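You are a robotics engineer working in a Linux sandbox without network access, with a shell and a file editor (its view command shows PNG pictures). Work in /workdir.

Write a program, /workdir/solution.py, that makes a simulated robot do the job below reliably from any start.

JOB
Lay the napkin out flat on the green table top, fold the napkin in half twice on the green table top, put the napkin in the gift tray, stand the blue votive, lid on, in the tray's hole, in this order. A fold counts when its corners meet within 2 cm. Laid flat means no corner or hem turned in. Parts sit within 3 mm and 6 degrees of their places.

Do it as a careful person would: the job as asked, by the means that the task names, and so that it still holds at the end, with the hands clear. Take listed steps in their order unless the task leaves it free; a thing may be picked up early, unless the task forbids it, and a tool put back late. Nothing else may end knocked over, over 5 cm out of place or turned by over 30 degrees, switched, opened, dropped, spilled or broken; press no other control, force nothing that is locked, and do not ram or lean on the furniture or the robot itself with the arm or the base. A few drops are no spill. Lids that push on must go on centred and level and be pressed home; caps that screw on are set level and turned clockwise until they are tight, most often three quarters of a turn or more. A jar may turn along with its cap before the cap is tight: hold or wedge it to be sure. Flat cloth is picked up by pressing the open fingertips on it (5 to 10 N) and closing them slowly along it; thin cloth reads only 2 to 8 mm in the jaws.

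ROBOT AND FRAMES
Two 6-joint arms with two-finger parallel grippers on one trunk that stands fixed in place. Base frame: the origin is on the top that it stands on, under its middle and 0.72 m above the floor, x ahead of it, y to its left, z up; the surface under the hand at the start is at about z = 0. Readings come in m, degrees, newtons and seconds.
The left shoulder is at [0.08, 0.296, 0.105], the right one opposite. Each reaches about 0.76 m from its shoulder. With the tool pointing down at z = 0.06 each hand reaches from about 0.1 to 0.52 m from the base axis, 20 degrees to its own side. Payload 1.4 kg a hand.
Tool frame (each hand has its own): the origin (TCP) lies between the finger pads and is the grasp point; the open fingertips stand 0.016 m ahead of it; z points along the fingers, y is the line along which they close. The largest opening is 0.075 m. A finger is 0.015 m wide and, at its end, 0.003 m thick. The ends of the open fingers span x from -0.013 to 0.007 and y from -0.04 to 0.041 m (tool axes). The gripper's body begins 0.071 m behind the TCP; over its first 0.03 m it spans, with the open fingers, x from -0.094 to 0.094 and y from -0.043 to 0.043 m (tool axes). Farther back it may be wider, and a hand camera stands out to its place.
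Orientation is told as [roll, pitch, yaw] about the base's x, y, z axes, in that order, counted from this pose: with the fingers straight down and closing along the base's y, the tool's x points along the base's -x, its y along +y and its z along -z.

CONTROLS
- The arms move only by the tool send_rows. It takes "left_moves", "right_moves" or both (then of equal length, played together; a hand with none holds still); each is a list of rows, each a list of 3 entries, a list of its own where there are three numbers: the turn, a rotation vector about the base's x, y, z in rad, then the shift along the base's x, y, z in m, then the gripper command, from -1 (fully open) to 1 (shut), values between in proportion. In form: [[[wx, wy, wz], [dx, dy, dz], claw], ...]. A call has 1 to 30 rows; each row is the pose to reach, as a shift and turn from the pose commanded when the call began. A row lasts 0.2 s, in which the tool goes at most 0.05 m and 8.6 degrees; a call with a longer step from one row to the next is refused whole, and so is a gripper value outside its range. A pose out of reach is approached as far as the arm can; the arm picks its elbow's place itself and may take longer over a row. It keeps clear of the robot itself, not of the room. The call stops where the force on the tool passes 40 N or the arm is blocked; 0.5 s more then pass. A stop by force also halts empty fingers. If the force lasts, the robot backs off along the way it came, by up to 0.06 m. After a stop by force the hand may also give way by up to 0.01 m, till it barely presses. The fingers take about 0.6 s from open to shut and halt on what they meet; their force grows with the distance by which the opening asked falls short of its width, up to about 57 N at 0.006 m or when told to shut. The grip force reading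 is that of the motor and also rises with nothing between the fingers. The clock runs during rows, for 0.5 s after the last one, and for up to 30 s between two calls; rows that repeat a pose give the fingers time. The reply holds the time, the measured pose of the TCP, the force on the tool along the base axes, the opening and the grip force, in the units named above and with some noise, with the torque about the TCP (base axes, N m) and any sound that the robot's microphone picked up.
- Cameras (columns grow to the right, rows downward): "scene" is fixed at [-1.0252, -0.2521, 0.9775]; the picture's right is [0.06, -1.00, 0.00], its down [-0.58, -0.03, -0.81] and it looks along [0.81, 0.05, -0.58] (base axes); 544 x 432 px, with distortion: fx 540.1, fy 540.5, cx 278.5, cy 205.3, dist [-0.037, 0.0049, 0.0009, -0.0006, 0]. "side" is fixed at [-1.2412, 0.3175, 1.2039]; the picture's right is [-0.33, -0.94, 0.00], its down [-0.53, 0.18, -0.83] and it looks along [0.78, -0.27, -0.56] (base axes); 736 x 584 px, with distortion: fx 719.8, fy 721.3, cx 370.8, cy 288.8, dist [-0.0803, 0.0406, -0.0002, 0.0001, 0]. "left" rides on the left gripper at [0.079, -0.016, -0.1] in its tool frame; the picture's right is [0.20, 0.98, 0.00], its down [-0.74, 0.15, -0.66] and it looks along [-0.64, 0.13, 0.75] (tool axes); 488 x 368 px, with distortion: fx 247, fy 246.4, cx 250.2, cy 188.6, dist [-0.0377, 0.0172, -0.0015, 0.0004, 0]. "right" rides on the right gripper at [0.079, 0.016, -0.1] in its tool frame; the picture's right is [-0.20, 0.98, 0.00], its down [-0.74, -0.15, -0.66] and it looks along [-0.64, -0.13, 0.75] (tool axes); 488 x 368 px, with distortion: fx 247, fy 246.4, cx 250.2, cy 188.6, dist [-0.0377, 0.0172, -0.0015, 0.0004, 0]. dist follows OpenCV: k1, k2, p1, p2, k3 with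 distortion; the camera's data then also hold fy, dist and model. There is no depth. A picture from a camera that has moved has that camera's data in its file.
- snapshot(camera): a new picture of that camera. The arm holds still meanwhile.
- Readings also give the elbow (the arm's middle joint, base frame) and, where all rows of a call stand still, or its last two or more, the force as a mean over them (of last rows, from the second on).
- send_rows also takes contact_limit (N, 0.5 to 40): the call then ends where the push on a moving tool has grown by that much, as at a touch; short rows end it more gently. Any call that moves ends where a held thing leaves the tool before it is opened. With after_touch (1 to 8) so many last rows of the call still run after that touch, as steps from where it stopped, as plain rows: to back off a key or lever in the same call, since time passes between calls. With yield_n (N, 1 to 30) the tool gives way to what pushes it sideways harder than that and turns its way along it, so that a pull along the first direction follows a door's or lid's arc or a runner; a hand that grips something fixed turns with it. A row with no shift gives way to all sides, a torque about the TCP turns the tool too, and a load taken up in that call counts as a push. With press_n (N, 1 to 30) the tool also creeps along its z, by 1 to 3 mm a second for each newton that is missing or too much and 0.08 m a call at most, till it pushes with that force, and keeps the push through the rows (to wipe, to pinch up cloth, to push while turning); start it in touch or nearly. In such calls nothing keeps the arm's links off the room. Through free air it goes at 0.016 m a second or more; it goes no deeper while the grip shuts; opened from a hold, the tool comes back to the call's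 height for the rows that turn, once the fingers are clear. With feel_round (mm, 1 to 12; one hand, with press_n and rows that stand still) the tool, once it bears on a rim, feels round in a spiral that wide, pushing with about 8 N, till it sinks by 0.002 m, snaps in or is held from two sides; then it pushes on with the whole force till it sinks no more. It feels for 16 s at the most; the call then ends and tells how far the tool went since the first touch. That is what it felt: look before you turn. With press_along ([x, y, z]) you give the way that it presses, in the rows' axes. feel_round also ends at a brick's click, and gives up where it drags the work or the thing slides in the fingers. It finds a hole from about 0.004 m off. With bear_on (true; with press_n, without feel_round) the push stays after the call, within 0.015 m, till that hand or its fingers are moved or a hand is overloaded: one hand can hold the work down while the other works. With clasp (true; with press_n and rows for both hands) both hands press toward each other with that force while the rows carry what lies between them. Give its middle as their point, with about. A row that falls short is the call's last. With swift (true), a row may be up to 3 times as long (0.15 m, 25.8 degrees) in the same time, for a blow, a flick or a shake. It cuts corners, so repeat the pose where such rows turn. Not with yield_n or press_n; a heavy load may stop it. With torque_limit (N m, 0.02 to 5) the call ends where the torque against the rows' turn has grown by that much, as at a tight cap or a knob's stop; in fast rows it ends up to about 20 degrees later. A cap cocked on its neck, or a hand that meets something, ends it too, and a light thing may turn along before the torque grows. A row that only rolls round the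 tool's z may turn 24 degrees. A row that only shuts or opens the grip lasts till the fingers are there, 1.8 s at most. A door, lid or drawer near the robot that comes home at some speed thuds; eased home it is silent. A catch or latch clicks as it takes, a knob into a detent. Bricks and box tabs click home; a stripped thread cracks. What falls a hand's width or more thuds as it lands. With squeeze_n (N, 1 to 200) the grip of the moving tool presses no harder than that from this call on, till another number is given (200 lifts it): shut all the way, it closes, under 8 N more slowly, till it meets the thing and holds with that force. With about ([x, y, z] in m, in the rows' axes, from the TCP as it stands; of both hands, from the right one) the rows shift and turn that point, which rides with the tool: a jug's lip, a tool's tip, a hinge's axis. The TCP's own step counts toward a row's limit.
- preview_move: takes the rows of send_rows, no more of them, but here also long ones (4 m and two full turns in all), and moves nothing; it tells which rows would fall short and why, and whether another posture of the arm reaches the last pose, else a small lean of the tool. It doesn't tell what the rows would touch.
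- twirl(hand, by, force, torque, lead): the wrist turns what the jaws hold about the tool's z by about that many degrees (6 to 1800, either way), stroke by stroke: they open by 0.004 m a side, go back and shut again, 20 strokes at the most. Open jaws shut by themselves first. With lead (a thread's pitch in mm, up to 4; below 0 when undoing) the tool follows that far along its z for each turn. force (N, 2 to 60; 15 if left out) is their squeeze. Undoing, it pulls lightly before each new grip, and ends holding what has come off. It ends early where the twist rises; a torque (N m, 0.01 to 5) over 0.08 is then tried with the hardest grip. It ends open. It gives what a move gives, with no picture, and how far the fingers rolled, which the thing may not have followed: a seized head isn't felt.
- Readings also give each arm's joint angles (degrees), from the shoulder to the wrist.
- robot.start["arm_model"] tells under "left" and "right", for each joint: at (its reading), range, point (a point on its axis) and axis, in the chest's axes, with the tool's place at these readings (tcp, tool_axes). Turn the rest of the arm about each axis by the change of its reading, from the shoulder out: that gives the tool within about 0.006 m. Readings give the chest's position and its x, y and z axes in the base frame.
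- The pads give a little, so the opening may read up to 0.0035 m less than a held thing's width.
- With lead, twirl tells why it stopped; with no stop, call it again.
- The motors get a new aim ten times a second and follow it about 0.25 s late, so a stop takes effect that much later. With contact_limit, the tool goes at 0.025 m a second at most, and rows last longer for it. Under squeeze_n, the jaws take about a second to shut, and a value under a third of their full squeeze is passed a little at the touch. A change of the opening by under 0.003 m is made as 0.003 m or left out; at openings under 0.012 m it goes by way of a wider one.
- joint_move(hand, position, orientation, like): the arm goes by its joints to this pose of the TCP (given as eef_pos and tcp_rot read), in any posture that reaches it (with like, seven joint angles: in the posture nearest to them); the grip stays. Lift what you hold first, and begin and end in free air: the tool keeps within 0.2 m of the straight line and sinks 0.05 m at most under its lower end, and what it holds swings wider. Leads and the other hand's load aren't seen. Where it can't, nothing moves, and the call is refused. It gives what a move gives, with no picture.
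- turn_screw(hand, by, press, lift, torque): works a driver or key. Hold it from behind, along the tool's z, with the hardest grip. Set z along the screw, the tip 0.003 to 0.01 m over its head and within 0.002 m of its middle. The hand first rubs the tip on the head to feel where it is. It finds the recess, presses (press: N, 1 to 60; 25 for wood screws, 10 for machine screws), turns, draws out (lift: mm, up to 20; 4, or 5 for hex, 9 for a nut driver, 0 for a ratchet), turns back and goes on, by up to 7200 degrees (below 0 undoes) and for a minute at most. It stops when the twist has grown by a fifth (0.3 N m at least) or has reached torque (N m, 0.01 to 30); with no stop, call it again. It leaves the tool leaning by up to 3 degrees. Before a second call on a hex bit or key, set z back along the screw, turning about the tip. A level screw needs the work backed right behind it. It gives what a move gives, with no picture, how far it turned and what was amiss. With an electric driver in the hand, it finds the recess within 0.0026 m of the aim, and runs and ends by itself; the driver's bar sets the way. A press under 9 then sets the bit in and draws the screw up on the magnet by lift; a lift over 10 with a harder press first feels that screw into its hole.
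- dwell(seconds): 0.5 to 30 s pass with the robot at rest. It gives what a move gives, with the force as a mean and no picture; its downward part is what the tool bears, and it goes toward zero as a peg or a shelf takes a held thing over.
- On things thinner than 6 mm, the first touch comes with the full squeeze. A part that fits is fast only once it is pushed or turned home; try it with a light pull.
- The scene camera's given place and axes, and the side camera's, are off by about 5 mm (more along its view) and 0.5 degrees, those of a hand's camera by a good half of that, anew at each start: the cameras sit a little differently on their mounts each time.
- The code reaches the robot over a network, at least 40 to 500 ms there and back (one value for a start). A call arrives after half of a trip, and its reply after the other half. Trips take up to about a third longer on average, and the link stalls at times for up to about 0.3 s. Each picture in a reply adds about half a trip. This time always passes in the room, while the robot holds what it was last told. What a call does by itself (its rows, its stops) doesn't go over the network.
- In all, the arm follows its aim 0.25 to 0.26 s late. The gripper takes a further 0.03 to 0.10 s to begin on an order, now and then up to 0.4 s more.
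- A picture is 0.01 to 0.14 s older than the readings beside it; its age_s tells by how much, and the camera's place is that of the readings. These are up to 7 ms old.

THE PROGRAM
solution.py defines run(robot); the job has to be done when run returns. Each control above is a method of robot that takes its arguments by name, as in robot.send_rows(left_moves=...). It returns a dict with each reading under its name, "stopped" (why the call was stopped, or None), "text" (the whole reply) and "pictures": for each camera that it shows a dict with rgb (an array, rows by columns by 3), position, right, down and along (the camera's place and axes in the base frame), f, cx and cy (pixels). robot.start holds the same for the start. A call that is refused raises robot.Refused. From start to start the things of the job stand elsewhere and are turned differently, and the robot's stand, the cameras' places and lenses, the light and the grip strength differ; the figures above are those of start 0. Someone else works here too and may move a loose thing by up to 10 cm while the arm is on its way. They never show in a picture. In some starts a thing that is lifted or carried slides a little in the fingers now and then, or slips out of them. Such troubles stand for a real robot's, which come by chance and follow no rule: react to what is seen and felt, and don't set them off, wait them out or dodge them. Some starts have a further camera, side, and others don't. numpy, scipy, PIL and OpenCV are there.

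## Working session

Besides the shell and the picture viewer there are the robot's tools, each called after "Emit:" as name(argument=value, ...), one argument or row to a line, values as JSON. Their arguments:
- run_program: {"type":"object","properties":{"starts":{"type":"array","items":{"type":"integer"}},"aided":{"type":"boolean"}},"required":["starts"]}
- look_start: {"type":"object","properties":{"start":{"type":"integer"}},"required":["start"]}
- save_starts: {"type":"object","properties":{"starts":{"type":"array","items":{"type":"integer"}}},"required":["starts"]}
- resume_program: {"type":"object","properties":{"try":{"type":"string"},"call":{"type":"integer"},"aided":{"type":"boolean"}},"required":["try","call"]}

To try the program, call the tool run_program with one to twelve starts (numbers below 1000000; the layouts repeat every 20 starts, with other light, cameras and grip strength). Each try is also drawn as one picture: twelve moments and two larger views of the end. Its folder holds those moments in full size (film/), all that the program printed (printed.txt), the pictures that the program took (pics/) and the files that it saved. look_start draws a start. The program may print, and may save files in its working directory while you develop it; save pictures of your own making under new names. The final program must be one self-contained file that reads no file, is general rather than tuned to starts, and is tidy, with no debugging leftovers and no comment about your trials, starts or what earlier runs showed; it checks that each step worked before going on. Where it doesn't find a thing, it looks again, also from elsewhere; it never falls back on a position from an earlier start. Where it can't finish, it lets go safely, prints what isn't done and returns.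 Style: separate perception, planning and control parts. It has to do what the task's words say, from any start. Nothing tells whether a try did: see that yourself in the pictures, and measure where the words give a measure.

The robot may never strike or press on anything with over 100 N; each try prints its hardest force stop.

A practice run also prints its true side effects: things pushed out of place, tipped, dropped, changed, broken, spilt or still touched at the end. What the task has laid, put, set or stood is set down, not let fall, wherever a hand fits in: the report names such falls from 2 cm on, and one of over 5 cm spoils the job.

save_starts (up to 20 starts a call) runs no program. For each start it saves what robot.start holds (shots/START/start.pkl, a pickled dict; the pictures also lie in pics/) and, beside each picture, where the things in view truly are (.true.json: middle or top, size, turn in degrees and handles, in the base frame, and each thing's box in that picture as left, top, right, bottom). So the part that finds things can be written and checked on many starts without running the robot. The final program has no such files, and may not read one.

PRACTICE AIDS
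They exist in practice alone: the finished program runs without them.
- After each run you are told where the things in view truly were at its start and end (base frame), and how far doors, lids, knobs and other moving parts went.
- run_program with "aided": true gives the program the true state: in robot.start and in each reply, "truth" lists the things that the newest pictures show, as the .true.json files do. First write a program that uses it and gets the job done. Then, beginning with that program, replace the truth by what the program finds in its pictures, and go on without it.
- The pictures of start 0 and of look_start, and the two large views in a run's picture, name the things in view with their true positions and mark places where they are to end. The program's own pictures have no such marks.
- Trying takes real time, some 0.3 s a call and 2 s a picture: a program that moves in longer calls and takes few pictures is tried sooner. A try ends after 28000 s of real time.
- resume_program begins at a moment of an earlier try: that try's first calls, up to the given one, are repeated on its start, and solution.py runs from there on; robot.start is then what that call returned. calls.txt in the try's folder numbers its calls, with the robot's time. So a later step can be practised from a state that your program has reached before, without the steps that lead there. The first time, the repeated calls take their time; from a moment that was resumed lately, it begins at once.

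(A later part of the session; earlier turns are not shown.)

View /workdir/view/a.png

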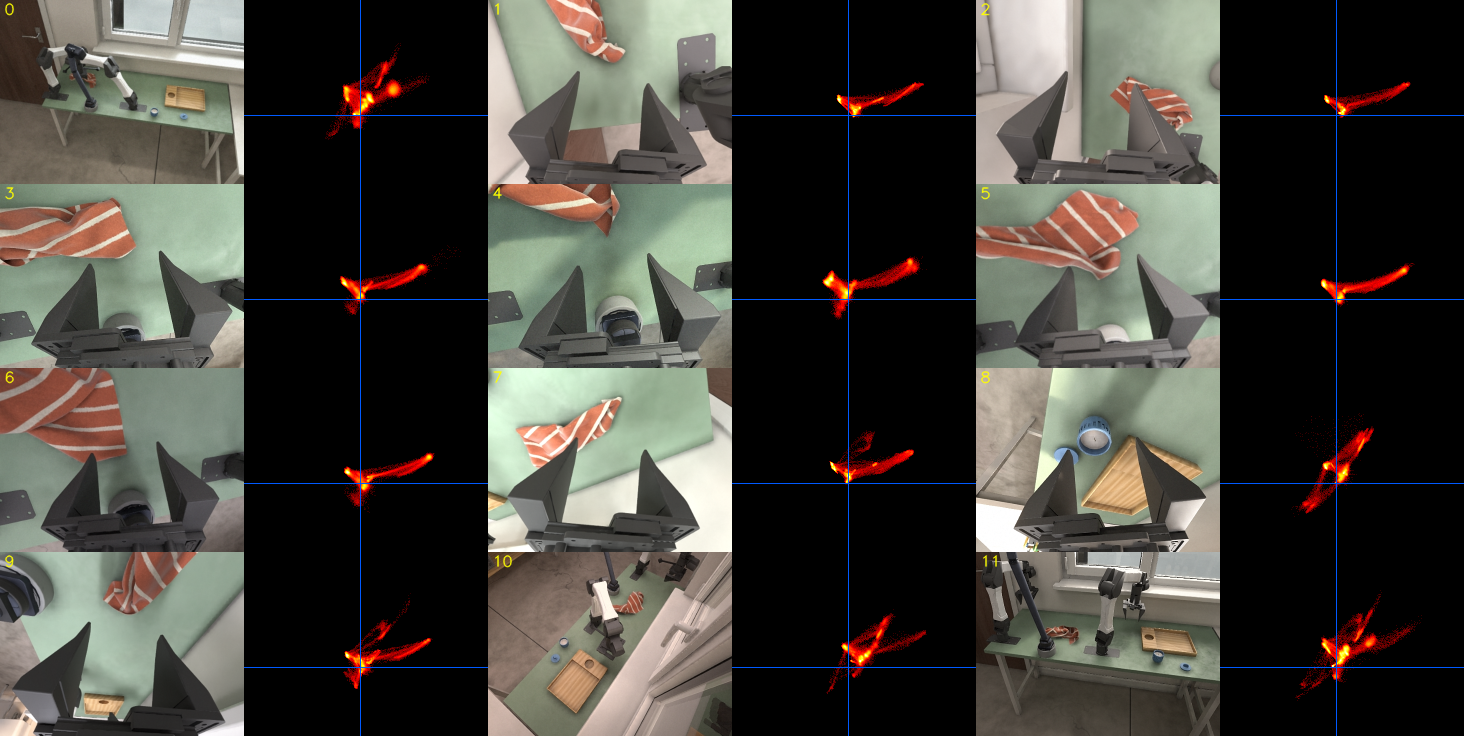

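```bash
cd /workdir; ls -la . src lib runs; wc -l src/* lib/*
```

```text
.:
total 44
drwxr-xr-x  9 agent agent 4096 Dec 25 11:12 .
drwxr-xr-x 22 root  root  4096 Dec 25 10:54 ..
drwxr-xr-x  3 agent agent 4096 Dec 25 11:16 lib
drwxr-xr-x  2 agent agent 4096 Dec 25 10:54 pics
drwxr-xr-x 16 agent agent 4096 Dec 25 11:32 runs
drwxr-xr-x 32 agent agent 4096 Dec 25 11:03 shots
-rw-r--r--  1 agent agent 1905 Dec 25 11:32 solution.py
drwxr-xr-x  2 agent agent 4096 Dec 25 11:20 src
drwxr-xr-x  3 agent agent 4096 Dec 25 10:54 start0
drwxr-xr-x  2 agent agent 4096 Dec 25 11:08 view

lib:
total 40
drwxr-xr-x 3 agent agent 4096 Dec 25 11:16 .
drwxr-xr-x 9 agent agent 4096 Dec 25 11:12 ..
drwxr-xr-x 2 agent agent 4096 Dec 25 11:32 __pycache__
-rw-r--r-- 1 agent agent 1256 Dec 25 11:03 cam.py
-rw-r--r-- 1 agent agent 2659 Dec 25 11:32 dev.py
-rw-r--r-- 1 agent agent 1413 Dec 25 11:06 draw.py
-rw-r--r-- 1 agent agent 2614 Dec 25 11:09 posefit.py
-rw-r--r-- 1 agent agent 4307 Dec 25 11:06 rob.py
-rw-r--r-- 1 agent agent  933 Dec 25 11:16 show.py

runs:
total 64
drwxr-xr-x 16 agent agent 4096 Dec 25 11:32 .
drwxr-xr-x  9 agent agent 4096 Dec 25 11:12 ..
drwxr-xr-x  4 agent agent 4096 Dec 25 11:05 003_start0
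drwxr-xr-x  4 agent agent 4096 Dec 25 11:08 004_start0
drwxr-xr-x  4 agent agent 4096 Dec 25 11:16 005_start0
drwxr-xr-x  4 agent agent 4096 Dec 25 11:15 005_start3
drwxr-xr-x  4 agent agent 4096 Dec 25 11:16 005_start8
drwxr-xr-x  4 agent agent 4096 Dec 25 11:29 006_start0
drwxr-xr-x  4 agent agent 4096 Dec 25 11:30 006_start1
drwxr-xr-x  4 agent agent 4096 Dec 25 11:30 006_start2
drwxr-xr-x  4 agent agent 4096 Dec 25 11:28 006_start3
drwxr-xr-x  4 agent agent 4096 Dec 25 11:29 006_start4
drwxr-xr-x  4 agent agent 4096 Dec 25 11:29 006_start5
drwxr-xr-x  4 agent agent 4096 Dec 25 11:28 006_start6
drwxr-xr-x  4 agent agent 4096 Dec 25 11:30 006_start7
drwxr-xr-x  4 agent agent 4096 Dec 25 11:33 007_start0

src:
total 44
drwxr-xr-x 2 agent agent 4096 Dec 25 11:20 .
drwxr-xr-x 9 agent agent 4096 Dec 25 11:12 ..
-rw-r--r-- 1 agent agent 1346 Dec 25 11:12 a_head.py
-rw-r--r-- 1 agent agent 8456 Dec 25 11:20 b_kin.py
-rw-r--r-- 1 agent agent 6584 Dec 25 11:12 c_motion.py
-rw-r--r-- 1 agent agent 4326 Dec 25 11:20 d_camera.py
-rw-r--r-- 1 agent agent 3437 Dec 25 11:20 e_viewplan.py
     54 src/a_head.py
    166 src/b_kin.py
    129 src/c_motion.py
     82 src/d_camera.py
     50 src/e_viewplan.py
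      0 lib/__pycache__
     28 lib/cam.py
     43 lib/dev.py
     22 lib/draw.py
     51 lib/posefit.py
     78 lib/rob.py
     17 lib/show.py
    720 totalwc: lib/__pycache__: Is a directory
```

```bash
cd /workdir; cat src/a_head.py src/b_kin.py src/c_motion.py
```

```text
import numpy as np
import cv2
from scipy import ndimage
from scipy.optimize import least_squares
from scipy.spatial.transform import Rotation

HANDS = ("left", "right")
JOINTS = [0, 1, 3, 4, 5, 6]        # the readings list one more joint, which is fixed
TOOL_DOWN = np.diag([-1.0, 1.0, -1.0])
UP = np.array([0.0, 0.0, 1.0])
TIP = np.array([-0.003, 0.0, 0.016])   # middle of the fingertips, tool frame
FULL_OPENING = 0.075


class Unfinished(Exception):
    """A step of the job could not be done."""


def turn(vector):
    return Rotation.from_rotvec(vector).as_matrix()


def turn_vector(matrix):
    return Rotation.from_matrix(matrix).as_rotvec()


def unit(v):
    v = np.asarray(v, float)
    return v / (np.linalg.norm(v) + 1e-12)


def heading(angle):
    return np.array([np.cos(angle), np.sin(angle)])


def bearing(v):
    return float(np.arctan2(v[1], v[0]))


def wrap(angle, period=2 * np.pi):
    return (angle + period / 2) % period - period / 2


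def at_height(xy, z):
    return np.array([xy[0], xy[1], z], float)


def tool_axes(yaw, lean=(0.0, 0.0)):
    """Fingers down, turned by yaw, then leant so that they point toward `lean` (its length in rad)."""
    return turn([lean[1], -lean[0], 0.0]) @ turn(UP * yaw) @ TOOL_DOWN


def claw_for(opening):
    return float(np.clip(1.0 - 2.0 * opening / FULL_OPENING, -1.0, 1.0))
class Chain:
    """Kinematics of one arm, and the balls that stand for its links."""

    # centre (tool frame) and radius; the first four are the fingers
    HAND_BALLS = np.array([
        [-0.020, 0.050, -0.055, 0.025], [-0.020, -0.050, -0.055, 0.025],
        [-0.075, 0.045, -0.068, 0.020], [-0.075, -0.045, -0.068, 0.020],
        [-0.044, 0.000, -0.095, 0.048], [0.083, 0.0, -0.106, 0.028], [0.035, 0.0, -0.112, 0.018]])

    def __init__(self, model, chest):
        self.rest = np.radians(np.array(model["at"])[JOINTS])
        limits = np.radians(np.array(model["range"])[JOINTS])
        self.low, self.high = limits[:, 0], limits[:, 1]
        self.points = np.array(model["point"])[JOINTS] + chest
        axes = np.array(model["axis"])[JOINTS]
        self.axes = axes / np.linalg.norm(axes, axis=1, keepdims=True)
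        self.skew = np.array([np.cross(np.eye(3), a) for a in self.axes])
        self.skew2 = self.skew @ self.skew
        self.tcp = np.array(model["tcp"]) + chest
        u, _, vt = np.linalg.svd(np.array(model["tool_axes"]).T)
        self.tool = u @ vt
        self.foot = self.points[0][:2]
        shoulder, elbow, wrist, motor, roll = self.points[1:]
        outward = unit(np.cross(self.axes[3], self.axes[5]))
        outward *= np.sign(outward @ (motor - wrist))
        balls = [(shoulder + (elbow - shoulder) * s, 0.04, 1) for s in (0.2, 0.45, 0.7)]
        balls += [(elbow, 0.055, 1)] + [(elbow + (wrist - elbow) * s, 0.045, 2) for s in (0.35, 0.7)]
        balls += [(wrist, 0.042, 2), (motor + 0.02 * outward, 0.046, 3), (roll, 0.04, 4)]
        balls += [(self.tcp + self.tool @ b[:3], b[3], 5) for b in self.HAND_BALLS]
        self.ball_centre = np.array([b[0] for b in balls])
        self.ball_radius = np.array([b[1] for b in balls])
        self.ball_link = np.array([b[2] for b in balls])

    def frames(self, q):
        """The turn and shift of each link from where it is at the model's readings; q may be a stack."""
        change = (q - self.rest)[..., None, None]
        spins = np.eye(3) + np.sin(change) * self.skew + (1 - np.cos(change)) * self.skew2
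        slides = self.points[:, :, None] - spins @ self.points[:, :, None]
        turns, shifts = spins.copy(), slides.copy()
        for i in range(1, 6):
            shifts[..., i, :, :] = shifts[..., i - 1, :, :] + turns[..., i - 1, :, :] @ slides[..., i, :, :]
            turns[..., i, :, :] = turns[..., i - 1, :, :] @ spins[..., i, :, :]
        return turns, shifts[..., 0]

    def pose(self, q):
        turns, shifts = self.frames(q)
        return turns[..., 5, :, :] @ self.tcp + shifts[..., 5, :], turns[..., 5, :, :] @ self.tool

    def state(self, q):
        """TCP, tool axes, a point and the direction of each joint's axis, and the balls' centres."""
        turns, shifts = self.frames(q)
        points = (turns @ self.points[:, :, None])[..., 0] + shifts
        axes = (turns @ self.axes[:, :, None])[..., 0]
        balls = (turns[..., self.ball_link, :, :] @ self.ball_centre[:, :, None])[..., 0] + shifts[..., self.ball_link, :]
        hand = turns[..., 5, :, :]
        return hand @ self.tcp + shifts[..., 5, :], hand @ self.tool, points, axes, balls


class Room:
    """What the links must keep off: table, wall, window sill, camera mast and the arms' feet."""

    SILL_DEPTH, SILL_LOW, SILL_HIGH = 0.06, 0.185, 0.235
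    MAST = (np.array([0.0, 0.0, 0.03]), np.array([-0.17, 0.0, 0.56]))
    MAST_FOOT_RADIUS = 0.05

    def __init__(self, wall_x, feet):
        self.wall_x = wall_x
        self.posts = [(*self.MAST, 0.03), (np.zeros(3), UP * 0.04, self.MAST_FOOT_RADIUS)]
        self.posts += [(at_height(f, 0.0), at_height(f, 0.10), 0.05) for f in feet]

    def gaps(self, centres):
        """Distance from each centre to each obstacle, and the direction that leads away from it."""
        n = len(centres)
        distances = [centres[:, 2], self.wall_x - centres[:, 0]]
        away = [np.tile(UP, (n, 1)), np.tile([-1.0, 0.0, 0.0], (n, 1))]
        nearest = centres.copy()
        nearest[:, 0] = np.maximum(centres[:, 0] + 1e-6, self.wall_x - self.SILL_DEPTH)
        nearest[:, 2] = np.clip(centres[:, 2], self.SILL_LOW, self.SILL_HIGH)
        offsets = [(centres - nearest, 0.0)]
        for a, b, radius in self.posts:
            along = np.clip((centres - a) @ (b - a) / ((b - a) @ (b - a)), 0, 1)
            offsets.append((centres - a - along[:, None] * (b - a), radius))
        for offset, radius in offsets:
            length = np.linalg.norm(offset, axis=1)
            distances.append(length - radius)
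            away.append(offset / length[:, None])
        return np.array(distances).T, np.array(away).transpose(1, 0, 2)


class Arm:
    """One arm in true joint angles: the motors' readings plus the calibrated offsets."""

    LIMIT_MARGIN = np.radians(1.5)
    CLEARANCE = 0.012
    SELF_CLEARANCE = 0.022

    def __init__(self, name, model, chest):
        self.name = name
        self.chain = Chain(model, chest)
        self.offset = np.zeros(6)
        self.room = None

    def read_pose(self, q):
        return self.chain.pose(q - self.offset)

    def tip(self, q):
        position, axes = self.chain.pose(q)
        return position + axes @ TIP, axes

    def facing(self, xy):
        """The yaw at which the hand faces away from its own foot."""
        return bearing(np.asarray(xy[:2]) - self.chain.foot)

    def guess(self, point):
        q = np.radians([0.0, 15.0, 95.0, 70.0, 90.0, 0.0])
        q[0] = self.facing(point) * self.chain.axes[0][2]
        return q

    def _intrusions(self, points, axes, balls):
        """How deep the moving balls reach into the clearance of obstacles, with the Jacobian."""
        chain = self.chain
        moving = np.nonzero(chain.ball_link >= 2)[0]
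        distance, away = self.room.gaps(balls[moving])
        margin = np.r_[0.003, [self.CLEARANCE] * 2, [self.SELF_CLEARANCE] * (distance.shape[1] - 3)]
        depth = chain.ball_radius[moving, None] + margin - distance
        hits = [(moving[i], depth[i, j], away[i, j], 0) for i, j in zip(*np.nonzero(depth > 0))]
        hand, upper = np.nonzero(chain.ball_link == 5)[0], np.nonzero(chain.ball_link == 1)[0]
        apart = balls[hand, None] - balls[upper]
        length = np.linalg.norm(apart, axis=2)
        depth = chain.ball_radius[hand, None] + chain.ball_radius[upper] + self.SELF_CLEARANCE - length
        hits += [(hand[i], depth[i, j], apart[i, j] / length[i, j], 2) for i, j in zip(*np.nonzero(depth > 0))]
        rows = np.zeros((len(hits), 6))
        for row, (ball, _, direction, first) in zip(rows, hits):
            span = slice(first, chain.ball_link[ball] + 1)
            row[span] = np.cross(axes[span], balls[ball] - points[span]) @ direction
        return np.array([h[1] for h in hits]), rows

    def solve(self, point, wanted, q=None, stiff=(1.0, 1.0, 1.0)):
        """Joint angles that put the fingertips at `point`, with the tool as near to `wanted` as
        limits and obstacles allow; `stiff` weighs turns about the wanted tool axes.
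        Returns them with the miss in metres."""
        chain = self.chain
        low = chain.low + self.LIMIT_MARGIN + self.offset
        high = chain.high - self.LIMIT_MARGIN + self.offset
        low[2] = np.radians(32.0)      # keeps the elbow bent
        q = np.clip(self.guess(point) if q is None else q, low, high)
        weight = 0.006 * np.array(stiff)[:, None] * wanted.T
        for _ in range(40):
            position, axes, points, spins, balls = chain.state(q)
            tip = position + axes @ TIP
            depth, away = self._intrusions(points, spins, balls)
            error = np.r_[point - tip, weight @ turn_vector(wanted @ axes.T), 0.5 * depth]
            jacobian = np.vstack([np.cross(spins, tip - points).T, weight @ spins.T, 0.5 * away])
            free = np.ones(6, bool)
            for _ in range(4):
                J = jacobian * free
                step = np.linalg.solve(J.T @ J + 2e-6 * np.eye(6), J.T @ error)
                blocked = ((q <= low) & (step < 0)) | ((q >= high) & (step > 0))
                if not blocked.any():
                    break
                free &= ~blocked
            size = np.abs(step).max()
            q = np.clip(q + step * min(1.0, 0.25 / (size + 1e-12)), low, high)
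            if size < 3e-4:
                break
        return q, float(np.linalg.norm(error[:3]) + depth.max(initial=0.0))
class Move:
    """A goal for one hand: fingertip place, tool axes and opening; what is left out stays."""

    def __init__(self, point=None, axes=None, opening=None, stiff=(1.0, 1.0, 1.0)):
        self.point = None if point is None else np.asarray(point, float)
        self.axes, self.opening, self.stiff = axes, opening, stiff


class Motion:
    """Turns goals into rows, sends them and keeps track of what is commanded."""

    ROW_SHIFT, ROW_TURN, CALL_ROWS = 0.046, np.radians(8.0), 30

    def __init__(self, robot, model):
        self.robot = robot
        self.reply = robot.start
        chest = np.array(robot.start["chest position"])
        self.arms = {h: Arm(h, model[h], chest) for h in HANDS}
        self.commanded, self.opening = {}, {}
        for hand in HANDS:
            self.resync(hand)
            self.opening[hand] = FULL_OPENING

    def reading(self, hand, name):
        return np.array(self.reply[f"{hand}_{name}"], float)

    def read_joints(self, hand):
        """The joint readings, refined by the TCP's reading, which has the finer steps."""
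        chain = self.arms[hand].chain
        q = np.radians(self.reading(hand, "joint angles")[JOINTS])
        position, _, points, spins, _ = chain.state(q)
        J = np.cross(spins, position - points).T
        return q + J.T @ np.linalg.solve(J @ J.T + 0.005 * np.eye(3), self.reading(hand, "eef_pos") - position)

    def joints(self, hand):
        return self.read_joints(hand) + self.arms[hand].offset

    def tip(self, hand):
        return self.arms[hand].tip(self.joints(hand))

    def aim(self, hand):
        arm = self.arms[hand]
        return arm.tip(self.commanded[hand] + arm.offset)

    def resync(self, hand):
        self.commanded[hand] = self.read_joints(hand)

    def plan(self, goals, speed=0.18, least_rows=1):
        """Rows (true joint angles, opening) for each hand along straight legs through its goals."""
        goals = {h: g if isinstance(g, list) else [g] for h, g in goals.items()}
        paths = {h: [(self.commanded[h] + self.arms[h].offset, self.opening[h])] for h in goals}
        wanted = {h: self.aim(h) for h in goals}
        worst = 0.0
        for leg in range(max(len(g) for g in goals.values())):
            legs, count = {}, least_rows
            for hand, moves in goals.items():
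                move = moves[leg] if leg < len(moves) else Move()
                point, axes = wanted[hand]
                end = (point if move.point is None else move.point, axes if move.axes is None else move.axes)
                swing = self._swing(self.arms[hand], point, axes, *end)
                opening = paths[hand][-1][1]
                legs[hand] = (point, end[0], swing, opening, opening if move.opening is None else move.opening, move.stiff)
                count = max(count, np.linalg.norm(end[0] - point) / (0.2 * speed), swing[1] / self.ROW_TURN)
                wanted[hand] = end
            count = int(np.ceil(count - 1e-6))
            for share in np.arange(1, count + 1) / count:
                row = {}
                for hand, (a, b, swing, open_a, open_b, stiff) in legs.items():
                    q, miss = self.arms[hand].solve(a + (b - a) * share, swing[0](share), paths[hand][-1][0], stiff)
                    row[hand] = (q, open_a + (open_b - open_a) * share)
                    worst = max(worst, miss)
                self._append(paths, row)
        return {h: p[1:] for h, p in paths.items()}, worst

    @staticmethod
    def _swing(arm, start, start_axes, end, end_axes):
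        """The tool's axes along a leg, turning the way that the wrist's roll allows, and the angle."""
        def split(point, axes):
            tilt = np.cross(-UP, axes[:, 2])
            tilt = unit(tilt) * np.arccos(np.clip(-axes[2, 2], -1, 1))
            upright = turn(-tilt) @ axes
            facing = arm.facing(point)
            return tilt, facing + wrap(bearing(-upright[:, 0]) - facing)
        (tilt_a, yaw_a), (tilt_b, yaw_b) = split(start, start_axes), split(end, end_axes)

        def axes_at(share):
            return turn(tilt_a + (tilt_b - tilt_a) * share) @ tool_axes(yaw_a + (yaw_b - yaw_a) * share)
        return axes_at, float(np.hypot(np.linalg.norm(tilt_b - tilt_a), yaw_b - yaw_a)) * 1.05

    def _append(self, paths, row):
        """Adds a row, in as many parts as the limits on one step ask for."""
        parts = 1.0
        for hand, (q, _) in row.items():
            (p0, r0), (p1, r1) = (self.arms[hand].read_pose(x) for x in (paths[hand][-1][0], q))
            parts = max(parts, np.linalg.norm(p1 - p0) / self.ROW_SHIFT,
                        np.linalg.norm(turn_vector(r1 @ r0.T)) / self.ROW_TURN)
        parts = int(np.ceil(parts * (1.15 if parts > 1 else 1.0)))
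        for hand, (q, opening) in row.items():
            q0, opening0 = paths[hand][-1]
            paths[hand] += [(q0 + (q - q0) * k / parts, opening0 + (opening - opening0) * k / parts)
                            for k in range(1, parts + 1)]

    def play(self, paths, **options):
        """Sends the rows; returns why they were stopped, or None."""
        for first in range(0, len(next(iter(paths.values()))), self.CALL_ROWS):
            rows, part = {}, {h: p[first:first + self.CALL_ROWS] for h, p in paths.items()}
            for hand, path in part.items():
                arm = self.arms[hand]
                p0, r0 = arm.chain.pose(self.commanded[hand])
                poses = [(*arm.read_pose(q), opening) for q, opening in path]
                rows[f"{hand}_moves"] = [[turn_vector(r @ r0.T).tolist(), (p - p0).tolist(), claw_for(opening)]
                                         for p, r, opening in poses]
            self.reply = self.robot.send_rows(**rows, **options)
            for hand, path in part.items():
                self.commanded[hand] = path[-1][0] - self.arms[hand].offset
                self.opening[hand] = path[-1][1]
                if self.reply["stopped"] or "press_n" in options or self._astray(hand):
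                    self.resync(hand)
            if self.reply["stopped"]:
                return self.reply["stopped"]
        return None

    def _astray(self, hand):
        (point, axes), (aim, aim_axes) = self.tip(hand), self.aim(hand)
        return np.linalg.norm(point - aim) > 0.008 or np.linalg.norm(turn_vector(axes @ aim_axes.T)) > 0.05

    def go(self, goals, speed=0.18, least_rows=1, rest=0, **options):
        paths, _ = self.plan(goals, speed, least_rows)
        return self.play({h: p + [p[-1]] * rest for h, p in paths.items()}, **options)
```

```bash
cd /workdir; cat src/d_camera.py src/e_viewplan.py lib/dev.py lib/show.py lib/draw.py; cat solution.py
```

```text
class View:
    """A picture with its camera's place, axes (rows: right, down, along) and lens."""

    def __init__(self, picture):
        self.rgb = picture["rgb"]
        self.place = np.array(picture["position"], float)
        u, _, vt = np.linalg.svd(np.array([picture["right"], picture["down"], picture["along"]], float))
        self.axes = u @ vt
        self.lens = np.array([[picture["f"], 0, picture["cx"]],
                              [0, picture.get("fy", picture["f"]), picture["cy"]], [0, 0, 1.0]])
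        self.dist = np.array(picture.get("dist", np.zeros(5)), float)
        self.size = np.array(self.rgb.shape[1::-1])
        self.free = np.ones(self.rgb.shape[:2], bool)    # pixels that no part of the robot covers

    def pixels(self, local):
        """Pixels of points given in the camera's axes; far outside the picture for those out of view."""
        depth = np.maximum(local[..., 2], 1e-4)
        x, y = local[..., 0] / depth, local[..., 1] / depth
        r2 = np.minimum(x * x + y * y, 2.5)
        k1, k2, p1, p2, k3 = self.dist
        grow = 1 + r2 * (k1 + r2 * (k2 + r2 * k3))
        xc, yc = np.clip(x, -2, 2), np.clip(y, -2, 2)
        u = x * grow + 2 * p1 * xc * yc + p2 * (r2 + 2 * xc * xc)
        v = y * grow + p1 * (r2 + 2 * yc * yc) + 2 * p2 * xc * yc
        return np.clip(np.stack([u, v], -1) * self.lens[[0, 1], [0, 1]] + self.lens[:2, 2], -4000, 4000)

    def project(self, points):
        return self.pixels((np.asarray(points, float) - self.place) @ self.axes.T)

    def rays(self, pixels):
        flat = cv2.undistortPoints(np.asarray(pixels, float).reshape(-1, 1, 2), self.lens, self.dist)[:, 0]
        return np.c_[flat, np.ones(len(flat))] @ self.axes

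    def on_level(self, pixels, z=0.0):
        rays = self.rays(pixels)
        return self.place + rays * ((z - self.place[2]) / np.minimum(rays[:, 2], -1e-3))[:, None]

    def shows(self, pixels, border=2):
        inside = np.all((pixels >= border) & (pixels <= self.size - 1 - border), axis=-1)
        index = np.clip(np.rint(pixels).astype(int), 0, self.size - 1)
        return inside & self.free[index[..., 1], index[..., 0]]

    def cover_balls(self, centres, radii):
        covered = np.zeros(self.free.shape, np.uint8)
        ring = np.array([heading(a) for a in np.linspace(0, 2 * np.pi, 12, endpoint=False)])
        for centre, radius in zip(centres, radii):
            local = self.axes @ (centre - self.place)
            if local[2] > 0.03:
                across = unit(np.cross(local, [0.0, 1.0, 0.0]))
                outline = local + 1.1 * radius * ring @ np.array([across, unit(np.cross(local, across))])
                cv2.fillConvexPoly(covered, cv2.convexHull(self.pixels(outline).astype(np.int32)), 1)
        self.free &= covered == 0


class HandCamera:
    """Where a hand's camera sits on the tool, and what the gripper hides from it."""

    def __init__(self, view, tool_position, tool_axes_read):
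        self.model = view
        self.place = tool_axes_read.T @ (view.place - tool_position)
        self.axes = view.axes @ tool_axes_read
        self.error = np.zeros(6)       # shift and turn of the mount, from calibration

    def mount(self, error=None):
        error = self.error if error is None else error
        return self.place + error[:3], self.axes @ turn(error[3:]).T

    def tool_pixels(self, points, error=None):
        place, axes = self.mount(error)
        return self.model.pixels((np.asarray(points, float) - place) @ axes.T)

    def free_pixels(self, opening, margin=7):
        covered = np.zeros(self.model.free.shape, np.uint8)
        parts = [np.array([[x, y, z] for x in (0.008, -0.09) for y in (-0.052, 0.052) for z in (-0.066, -0.09)])]
        for side in (-1, 1):
            finger = np.array([[0.005, 0.0, 0.018], [0.005, 0.002, 0.018], [-0.010, 0.0, 0.016],
                               [0.005, 0.028, -0.052], [0.005, 0.0, -0.066], [0.005, 0.028, -0.066],
                               [-0.05, 0.0, -0.06], [-0.05, 0.03, -0.06]])
            parts.append((finger + [0, opening / 2, 0]) * [1, side, 1])
        for part in parts:
            cv2.fillConvexPoly(covered, cv2.convexHull(self.tool_pixels(part).astype(np.int32)), 1)
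        return cv2.dilate(covered, np.ones((2 * margin + 1, 2 * margin + 1), np.uint8)) == 0
def disc_points(centre, radius, z=0.0):
    ring = [np.asarray(centre[:2]) + r * heading(a) for r, n in ((radius, 12), (radius / 2, 6))
            for a in np.linspace(0, 2 * np.pi, n, endpoint=False)]
    return np.array([at_height(p, z) for p in ring + [centre]])


def best_lookout(arm, camera, targets, q_now, others, lowest=0.10, sharp=900.0):
    """Joint angles from which the hand's camera sees most of `targets`, large and from above.
    `others` are balls (centres, radii) to keep away from, which may also block the sight;
    `sharp` is the resolution in pixels a metre beyond which nothing is gained."""
    chain, view = arm.chain, camera.model
    free = camera.free_pixels(FULL_OPENING, margin=9).astype(np.uint8)
    free[[0, -1]], free[:, [0, -1]] = 0, 0
    room = cv2.distanceTransform(free, cv2.DIST_L2, 3) - cv2.distanceTransform(1 - free, cv2.DIST_L2, 3)
    mount_place, mount_axes = camera.mount()
    moving, hand, upper = chain.ball_link >= 2, chain.ball_link == 5, chain.ball_link == 1

    def worth(q):
        position, axes, _, _, balls = chain.state(q)
        place = position + axes @ mount_place
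        sight = targets - place[:, None]
        pixels = view.pixels(sight @ axes @ mount_axes.T)
        index = np.clip(np.rint(pixels).astype(int), 0, view.size - 1)
        inside = room[index[..., 1], index[..., 0]] - np.abs(pixels - index).sum(-1)
        distance = np.linalg.norm(sight, axis=2)
        steep = np.clip(-sight[..., 2] / distance, 0, 1)
        quality = np.minimum(view.lens[0, 0] * steep / distance / sharp, 1.0) ** 0.6 * steep
        reach = np.einsum("nbk,ntk->nbt", others[0] - place[:, None], sight / distance[..., None])
        aside = np.sum((others[0] - place[:, None]) ** 2, -1)[..., None] - reach ** 2
        blocked = np.any((aside < others[1][:, None] ** 2) & (reach > 0) & (reach < distance[:, None]), axis=1)
        value = np.mean(quality * ~blocked * np.clip(inside / 14, 0, 1) + 0.001 * np.minimum(inside, 0).clip(-200), 1)
        gaps = arm.room.gaps(balls[:, moving].reshape(-1, 3))[0].min(1).reshape(len(q), -1) - chain.ball_radius[moving]
        own = np.linalg.norm(balls[:, hand, None] - balls[:, None, upper], axis=3) \
            - chain.ball_radius[hand, None] - chain.ball_radius[upper]
        other = np.linalg.norm(balls[:, :, None] - others[0], axis=3) - chain.ball_radius[:, None] - others[1]
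        low = np.minimum((position + axes @ TIP)[:, 2] - 0.04 * np.abs(axes[:, 2, 1]), place[:, 2] - 0.03)
        tight = np.maximum.reduce([0.025 - gaps.min(1), 0.025 - own.min((1, 2)), 0.045 - other.min((1, 2)),
                                   lowest - low, 0.1 * (axes[:, 2, 2] + 0.45), np.zeros(len(q))])
        return value - 20 * tight - 0.02 * np.abs(q - q_now).max(1)

    random = np.random.default_rng(0)
    low, high = chain.low + np.radians(4) + arm.offset, chain.high - np.radians(4) + arm.offset
    low[2] = np.radians(36)
    middle = arm.guess(targets.mean(0)) + np.radians([0, -10, -15, 0, 0, 0])
    pool = np.clip(middle + random.normal(size=(2500, 6)) * np.radians([30, 25, 25, 20, 25, 70]), low, high)
    for spread in (14, 9, 6, 4, 2.5, 1.5):
        best = pool[np.argsort(-worth(pool))[:16]]
        scatter = random.normal(size=(480, 6)) * np.radians(spread) * [0.7, 0.7, 0.7, 1, 1, 2]
        pool = np.vstack([best, np.clip(np.repeat(best, 30, 0) + scatter, low, high)])
    return pool[np.argmax(worth(pool))]
import pickle, numpy as np
for f in ('a_head','b_kin','c_motion','d_camera','e_viewplan'): exec(open(f'/workdir/src/{f}.py').read())
np.set_printoptions(precision=3,suppress=True,linewidth=170)
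S0=pickle.load(open('/workdir/shots/0/start.pkl','rb'));MODEL=S0['arm_model']
def rd(s,h): return np.array(s[h+'_eef_pos']),Rotation.from_euler('xyz',s[h+'_tcp_rot'],degrees=True).as_matrix()@TOOL_DOWN
CAM={h:HandCamera(View(S0['pictures'][h]),*rd(S0,h)) for h in HANDS}
OTHER={'left':'right','right':'left'}
R=np.radians
class Dev(Motion):
    def __init__(s,robot):
        super().__init__(robot,MODEL);s.shots=[]
        for h,a in s.arms.items():
            a.room=Room(.452,[b.chain.foot for b in s.arms.values()])
            o=s.reply[h+'_opening'];s.opening[h]=0 if o<.012 else o
    def snap(s,c,tag=''):
        r=s.robot.snapshot(camera=c);p=r['pictures'][c]
        s.shots.append(dict(cam=c,tag=tag,pic=p,truth=r.get('truth'),state={k:v for k,v in s.reply.items() if k not in('pictures','text','arm_model','truth')}))
        pickle.dump(s.shots,open('shots.pkl','wb'));s.truth=r.get('truth');return p
    def nap(s):
        for t in s.reply.get('truth') or []:
            if t['name']=='napkin':return t
    def cs(s): return np.array(s.nap()['own_corners'])
    def say(s,h,tag=''):
        L=s.reply;print(tag,h,L['clock'],'aim',s.aim(h)[0],'tip',s.tip(h)[0],'F',L[h+'_force'],'open',L[h+'_opening'],L[h+'_gripper_force'],L['stopped'] or '')
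    def sayn(s,tag=''):
        n=s.nap();print(tag,n['own_corners'],n['lies_open'])
    def extra(s): print('   |',' | '.join(l for l in s.reply['text'].split('\n') if not l.startswith(('left_','right_','chest','clock')) and 'joints allow' not in l)[:500])
    def pinch(s,h,xy,yaw,lean=(0,0),opening=.04,force=6,top=.07):
        ax=tool_axes(yaw,lean)
        s.go({h:[Move(at_height(xy,max(top,s.aim(h)[0][2])),ax,opening),Move(at_height(xy,.012))]});
        s.go({h:Move(at_height(xy,-.015))},speed=.025,contact_limit=4)
        s.go({h:[Move(),Move(opening=opening/2),Move(opening=0)]},least_rows=4,rest=2,press_n=force);s.say(h,'shut')
    def balls(s,h):
        c=s.arms[h].chain;return c.state(s.joints(h))[4],c.ball_radius
    def look(s,h,targets,tag='',**kw):
        q=best_lookout(s.arms[h],CAM[h],targets,s.joints(h),s.balls(OTHER[h]),**kw)
        p,ax=s.arms[h].tip(q);s.go({h:Move(p,ax,FULL_OPENING)});return s.snap(h,tag)
    def yaw_near(s,h,xy,yaw,either=False):
        f=s.arms[h].facing(xy);d=wrap(yaw-f,np.pi if either else 2*np.pi)
        return f+np.clip(d,-R(112),R(112))
import builtins
def print(*a,**k):
    with open('log.txt','a') as f: builtins.print(*a,file=f,**k)
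import sys; sys.path.insert(0,'/workdir/lib')
from draw import *; import pickle
# usage: show.py cols run[:i,j,..] ...
ims=[];lab=[]
for a in sys.argv[2:]:
    r,_,sel=a.partition(':');S=pickle.load(open(f'/workdir/runs/{r}/shots.pkl','rb'))
    for i in ([int(x) for x in sel.split(',')] if sel else range(len(S))):
        s=S[i];c=Cam(s['pic']);T=[t for t in s['truth'] or [] if t['name']=='napkin']
        sc=1 if s['cam'] in('left','right') else 2
        im=overlay(c,[],sc)
        for t in T:
            for k,p in enumerate(t['own_corners']):
                if (np.array(p)-c.C)@c.R[2]>.02:cv2.putText(im,str(k),tuple((c.proj(p)[0]*sc+[-3,3]).astype(int)),0,.35,(0,255,255),1)
        if sc==2:
            u=(c.proj([.2,0,.17])[0]*2).astype(int);x=max(0,u[0]-244);y=max(0,u[1]-184);im=im[y:y+368,x:x+488]
        ims.append(im);lab.append(f"{r[4:]}:{i} {s['tag']}")
sheet(ims,'/workdir/view/a.png',int(sys.argv[1]),lab)
import numpy as np, cv2
from cam import Cam
def seg(a,b,n=30): return np.linspace(a,b,n)
def circ(c,r,n=40): t=np.linspace(0,2*np.pi,n); return np.c_[c[0]+r*np.cos(t),c[1]+r*np.sin(t),np.full(n,c[2])]
def rect(x0,x1,y0,y1,z): P=np.array([[x0,y0,z],[x1,y0,z],[x1,y1,z],[x0,y1,z],[x0,y0,z]]); return np.vstack([seg(P[i],P[i+1]) for i in range(4)])
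def overlay(cam,curves,sc=1,col=(0,255,255),im=None):
    if im is None: im=cv2.resize(cam.rgb,None,fx=sc,fy=sc,interpolation=cv2.INTER_CUBIC)
    for P in curves:
        P=np.atleast_2d(P);q=(P-cam.C)@cam.R.T; ok=(q[:,2]>0.02)&(np.hypot(q[:,0],q[:,1])<1.6*q[:,2])
        uv=(cam.proj(P)+.5)*sc-.5
        if len(P)==1 and ok[0]: cv2.circle(im,tuple((uv[0]*16).astype(int)),3*16,col,1,cv2.LINE_AA,4)
        for i in range(len(P)-1):
            if ok[i] and ok[i+1]: cv2.line(im,tuple((uv[i]*16).astype(int)),tuple((uv[i+1]*16).astype(int)),col,1,cv2.LINE_AA,4)
    return im
def sheet(ims,path,cols=3,labels=None):
    h=max(i.shape[0] for i in ims);w=max(i.shape[1] for i in ims);rows=-(-len(ims)//cols)
    W=np.zeros((rows*h,cols*w,3),np.uint8)
    for k,i in enumerate(ims):
        i=np.ascontiguousarray(i if i.ndim==3 else np.dstack([i]*3)).copy()
        cv2.putText(i,str(k if labels is None else labels[k]),(4,14),0,.5,(255,255,0),1,cv2.LINE_AA)
        W[k//cols*h:k//cols*h+i.shape[0],k%cols*w:k%cols*w+i.shape[1]]=i
    cv2.imwrite(path,W[:,:,::-1])
import sys,time,re; sys.path.insert(0,'/workdir/lib')
from dev import *
L,Rr='left','right'
def run(robot):
    m=Dev(robot);rg=np.random.default_rng(1);out=[]
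    m.go({Rr:Move([.25,-.3,.14],tool_axes(0))})
    for yawL,lean in((-45,(0,0)),(-130,(0,0)),(40,(0,0)),(-45,(0,-.6))):
        m.go({L:Move([.24,.12,.12],tool_axes(R(yawL),lean))})
        for k in range(12):
            if k<8: goal=[Move([.25,-.22,.12],tool_axes(R(rg.uniform(-60,130)),(0,rg.uniform(0,.5)))),Move([rg.uniform(.15,.33),.1,rg.uniform(.02,.15)])]
            elif k<10: goal=[Move([.2,-.15,.05],tool_axes(R(rg.uniform(-40,160)))),Move([rg.uniform(-.05,.03),0,rg.uniform(.02,.15)])]
            else: goal=[Move([.25,-.3,.05],tool_axes(R(rg.uniform(-100,100)))),Move([.09,-.3,rg.uniform(.02,.1)])]
            a=m.arms[Rr];keep=a._intrusions;a._intrusions=lambda *x:(np.zeros(0),np.zeros((0,6)))
            P=m.plan({Rr:goal[:1]},speed=.2)[0][Rr];n0=len(P);c0=m.commanded[Rr];m.commanded[Rr]=P[-1][0]
            P2=m.plan({Rr:goal[1:]},speed=.06 if k<8 else .04)[0][Rr];m.commanded[Rr]=c0;a._intrusions=keep
            P=[P[len(P)//2],P[-1]]+P2[:28];p0,r0=a.chain.pose(c0)
            rows=[[turn_vector(a.read_pose(q)[1]@r0.T).tolist(),(a.read_pose(q)[0]-p0).tolist(),-1] for q,_ in P]
            txt=robot.preview_move(right_moves=rows)['text'];g=re.search(r'row (\d+):',txt)
            i=int(g.group(1))-1 if g else len(P)-1
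            def gap(q):
                b=a.chain.state(q)[4];o,r=m.balls(L);D=np.linalg.norm(b[:,None]-o,axis=2)-a.chain.ball_radius[:,None]-r
                G=a.room.gaps(b)[0][4:,3:]-a.chain.ball_radius[4:,None];S=np.linalg.norm(b[8:,None]-b[:4],axis=2)-a.chain.ball_radius[8:,None]-a.chain.ball_radius[:4]
                return [(round(float(X.min()),3),*map(int,np.unravel_index(X.argmin(),X.shape))) for X in(D,G,S)]
            print(yawL,k,i,gap(P[i][0]),txt[txt.find('(row'):][:110])
```

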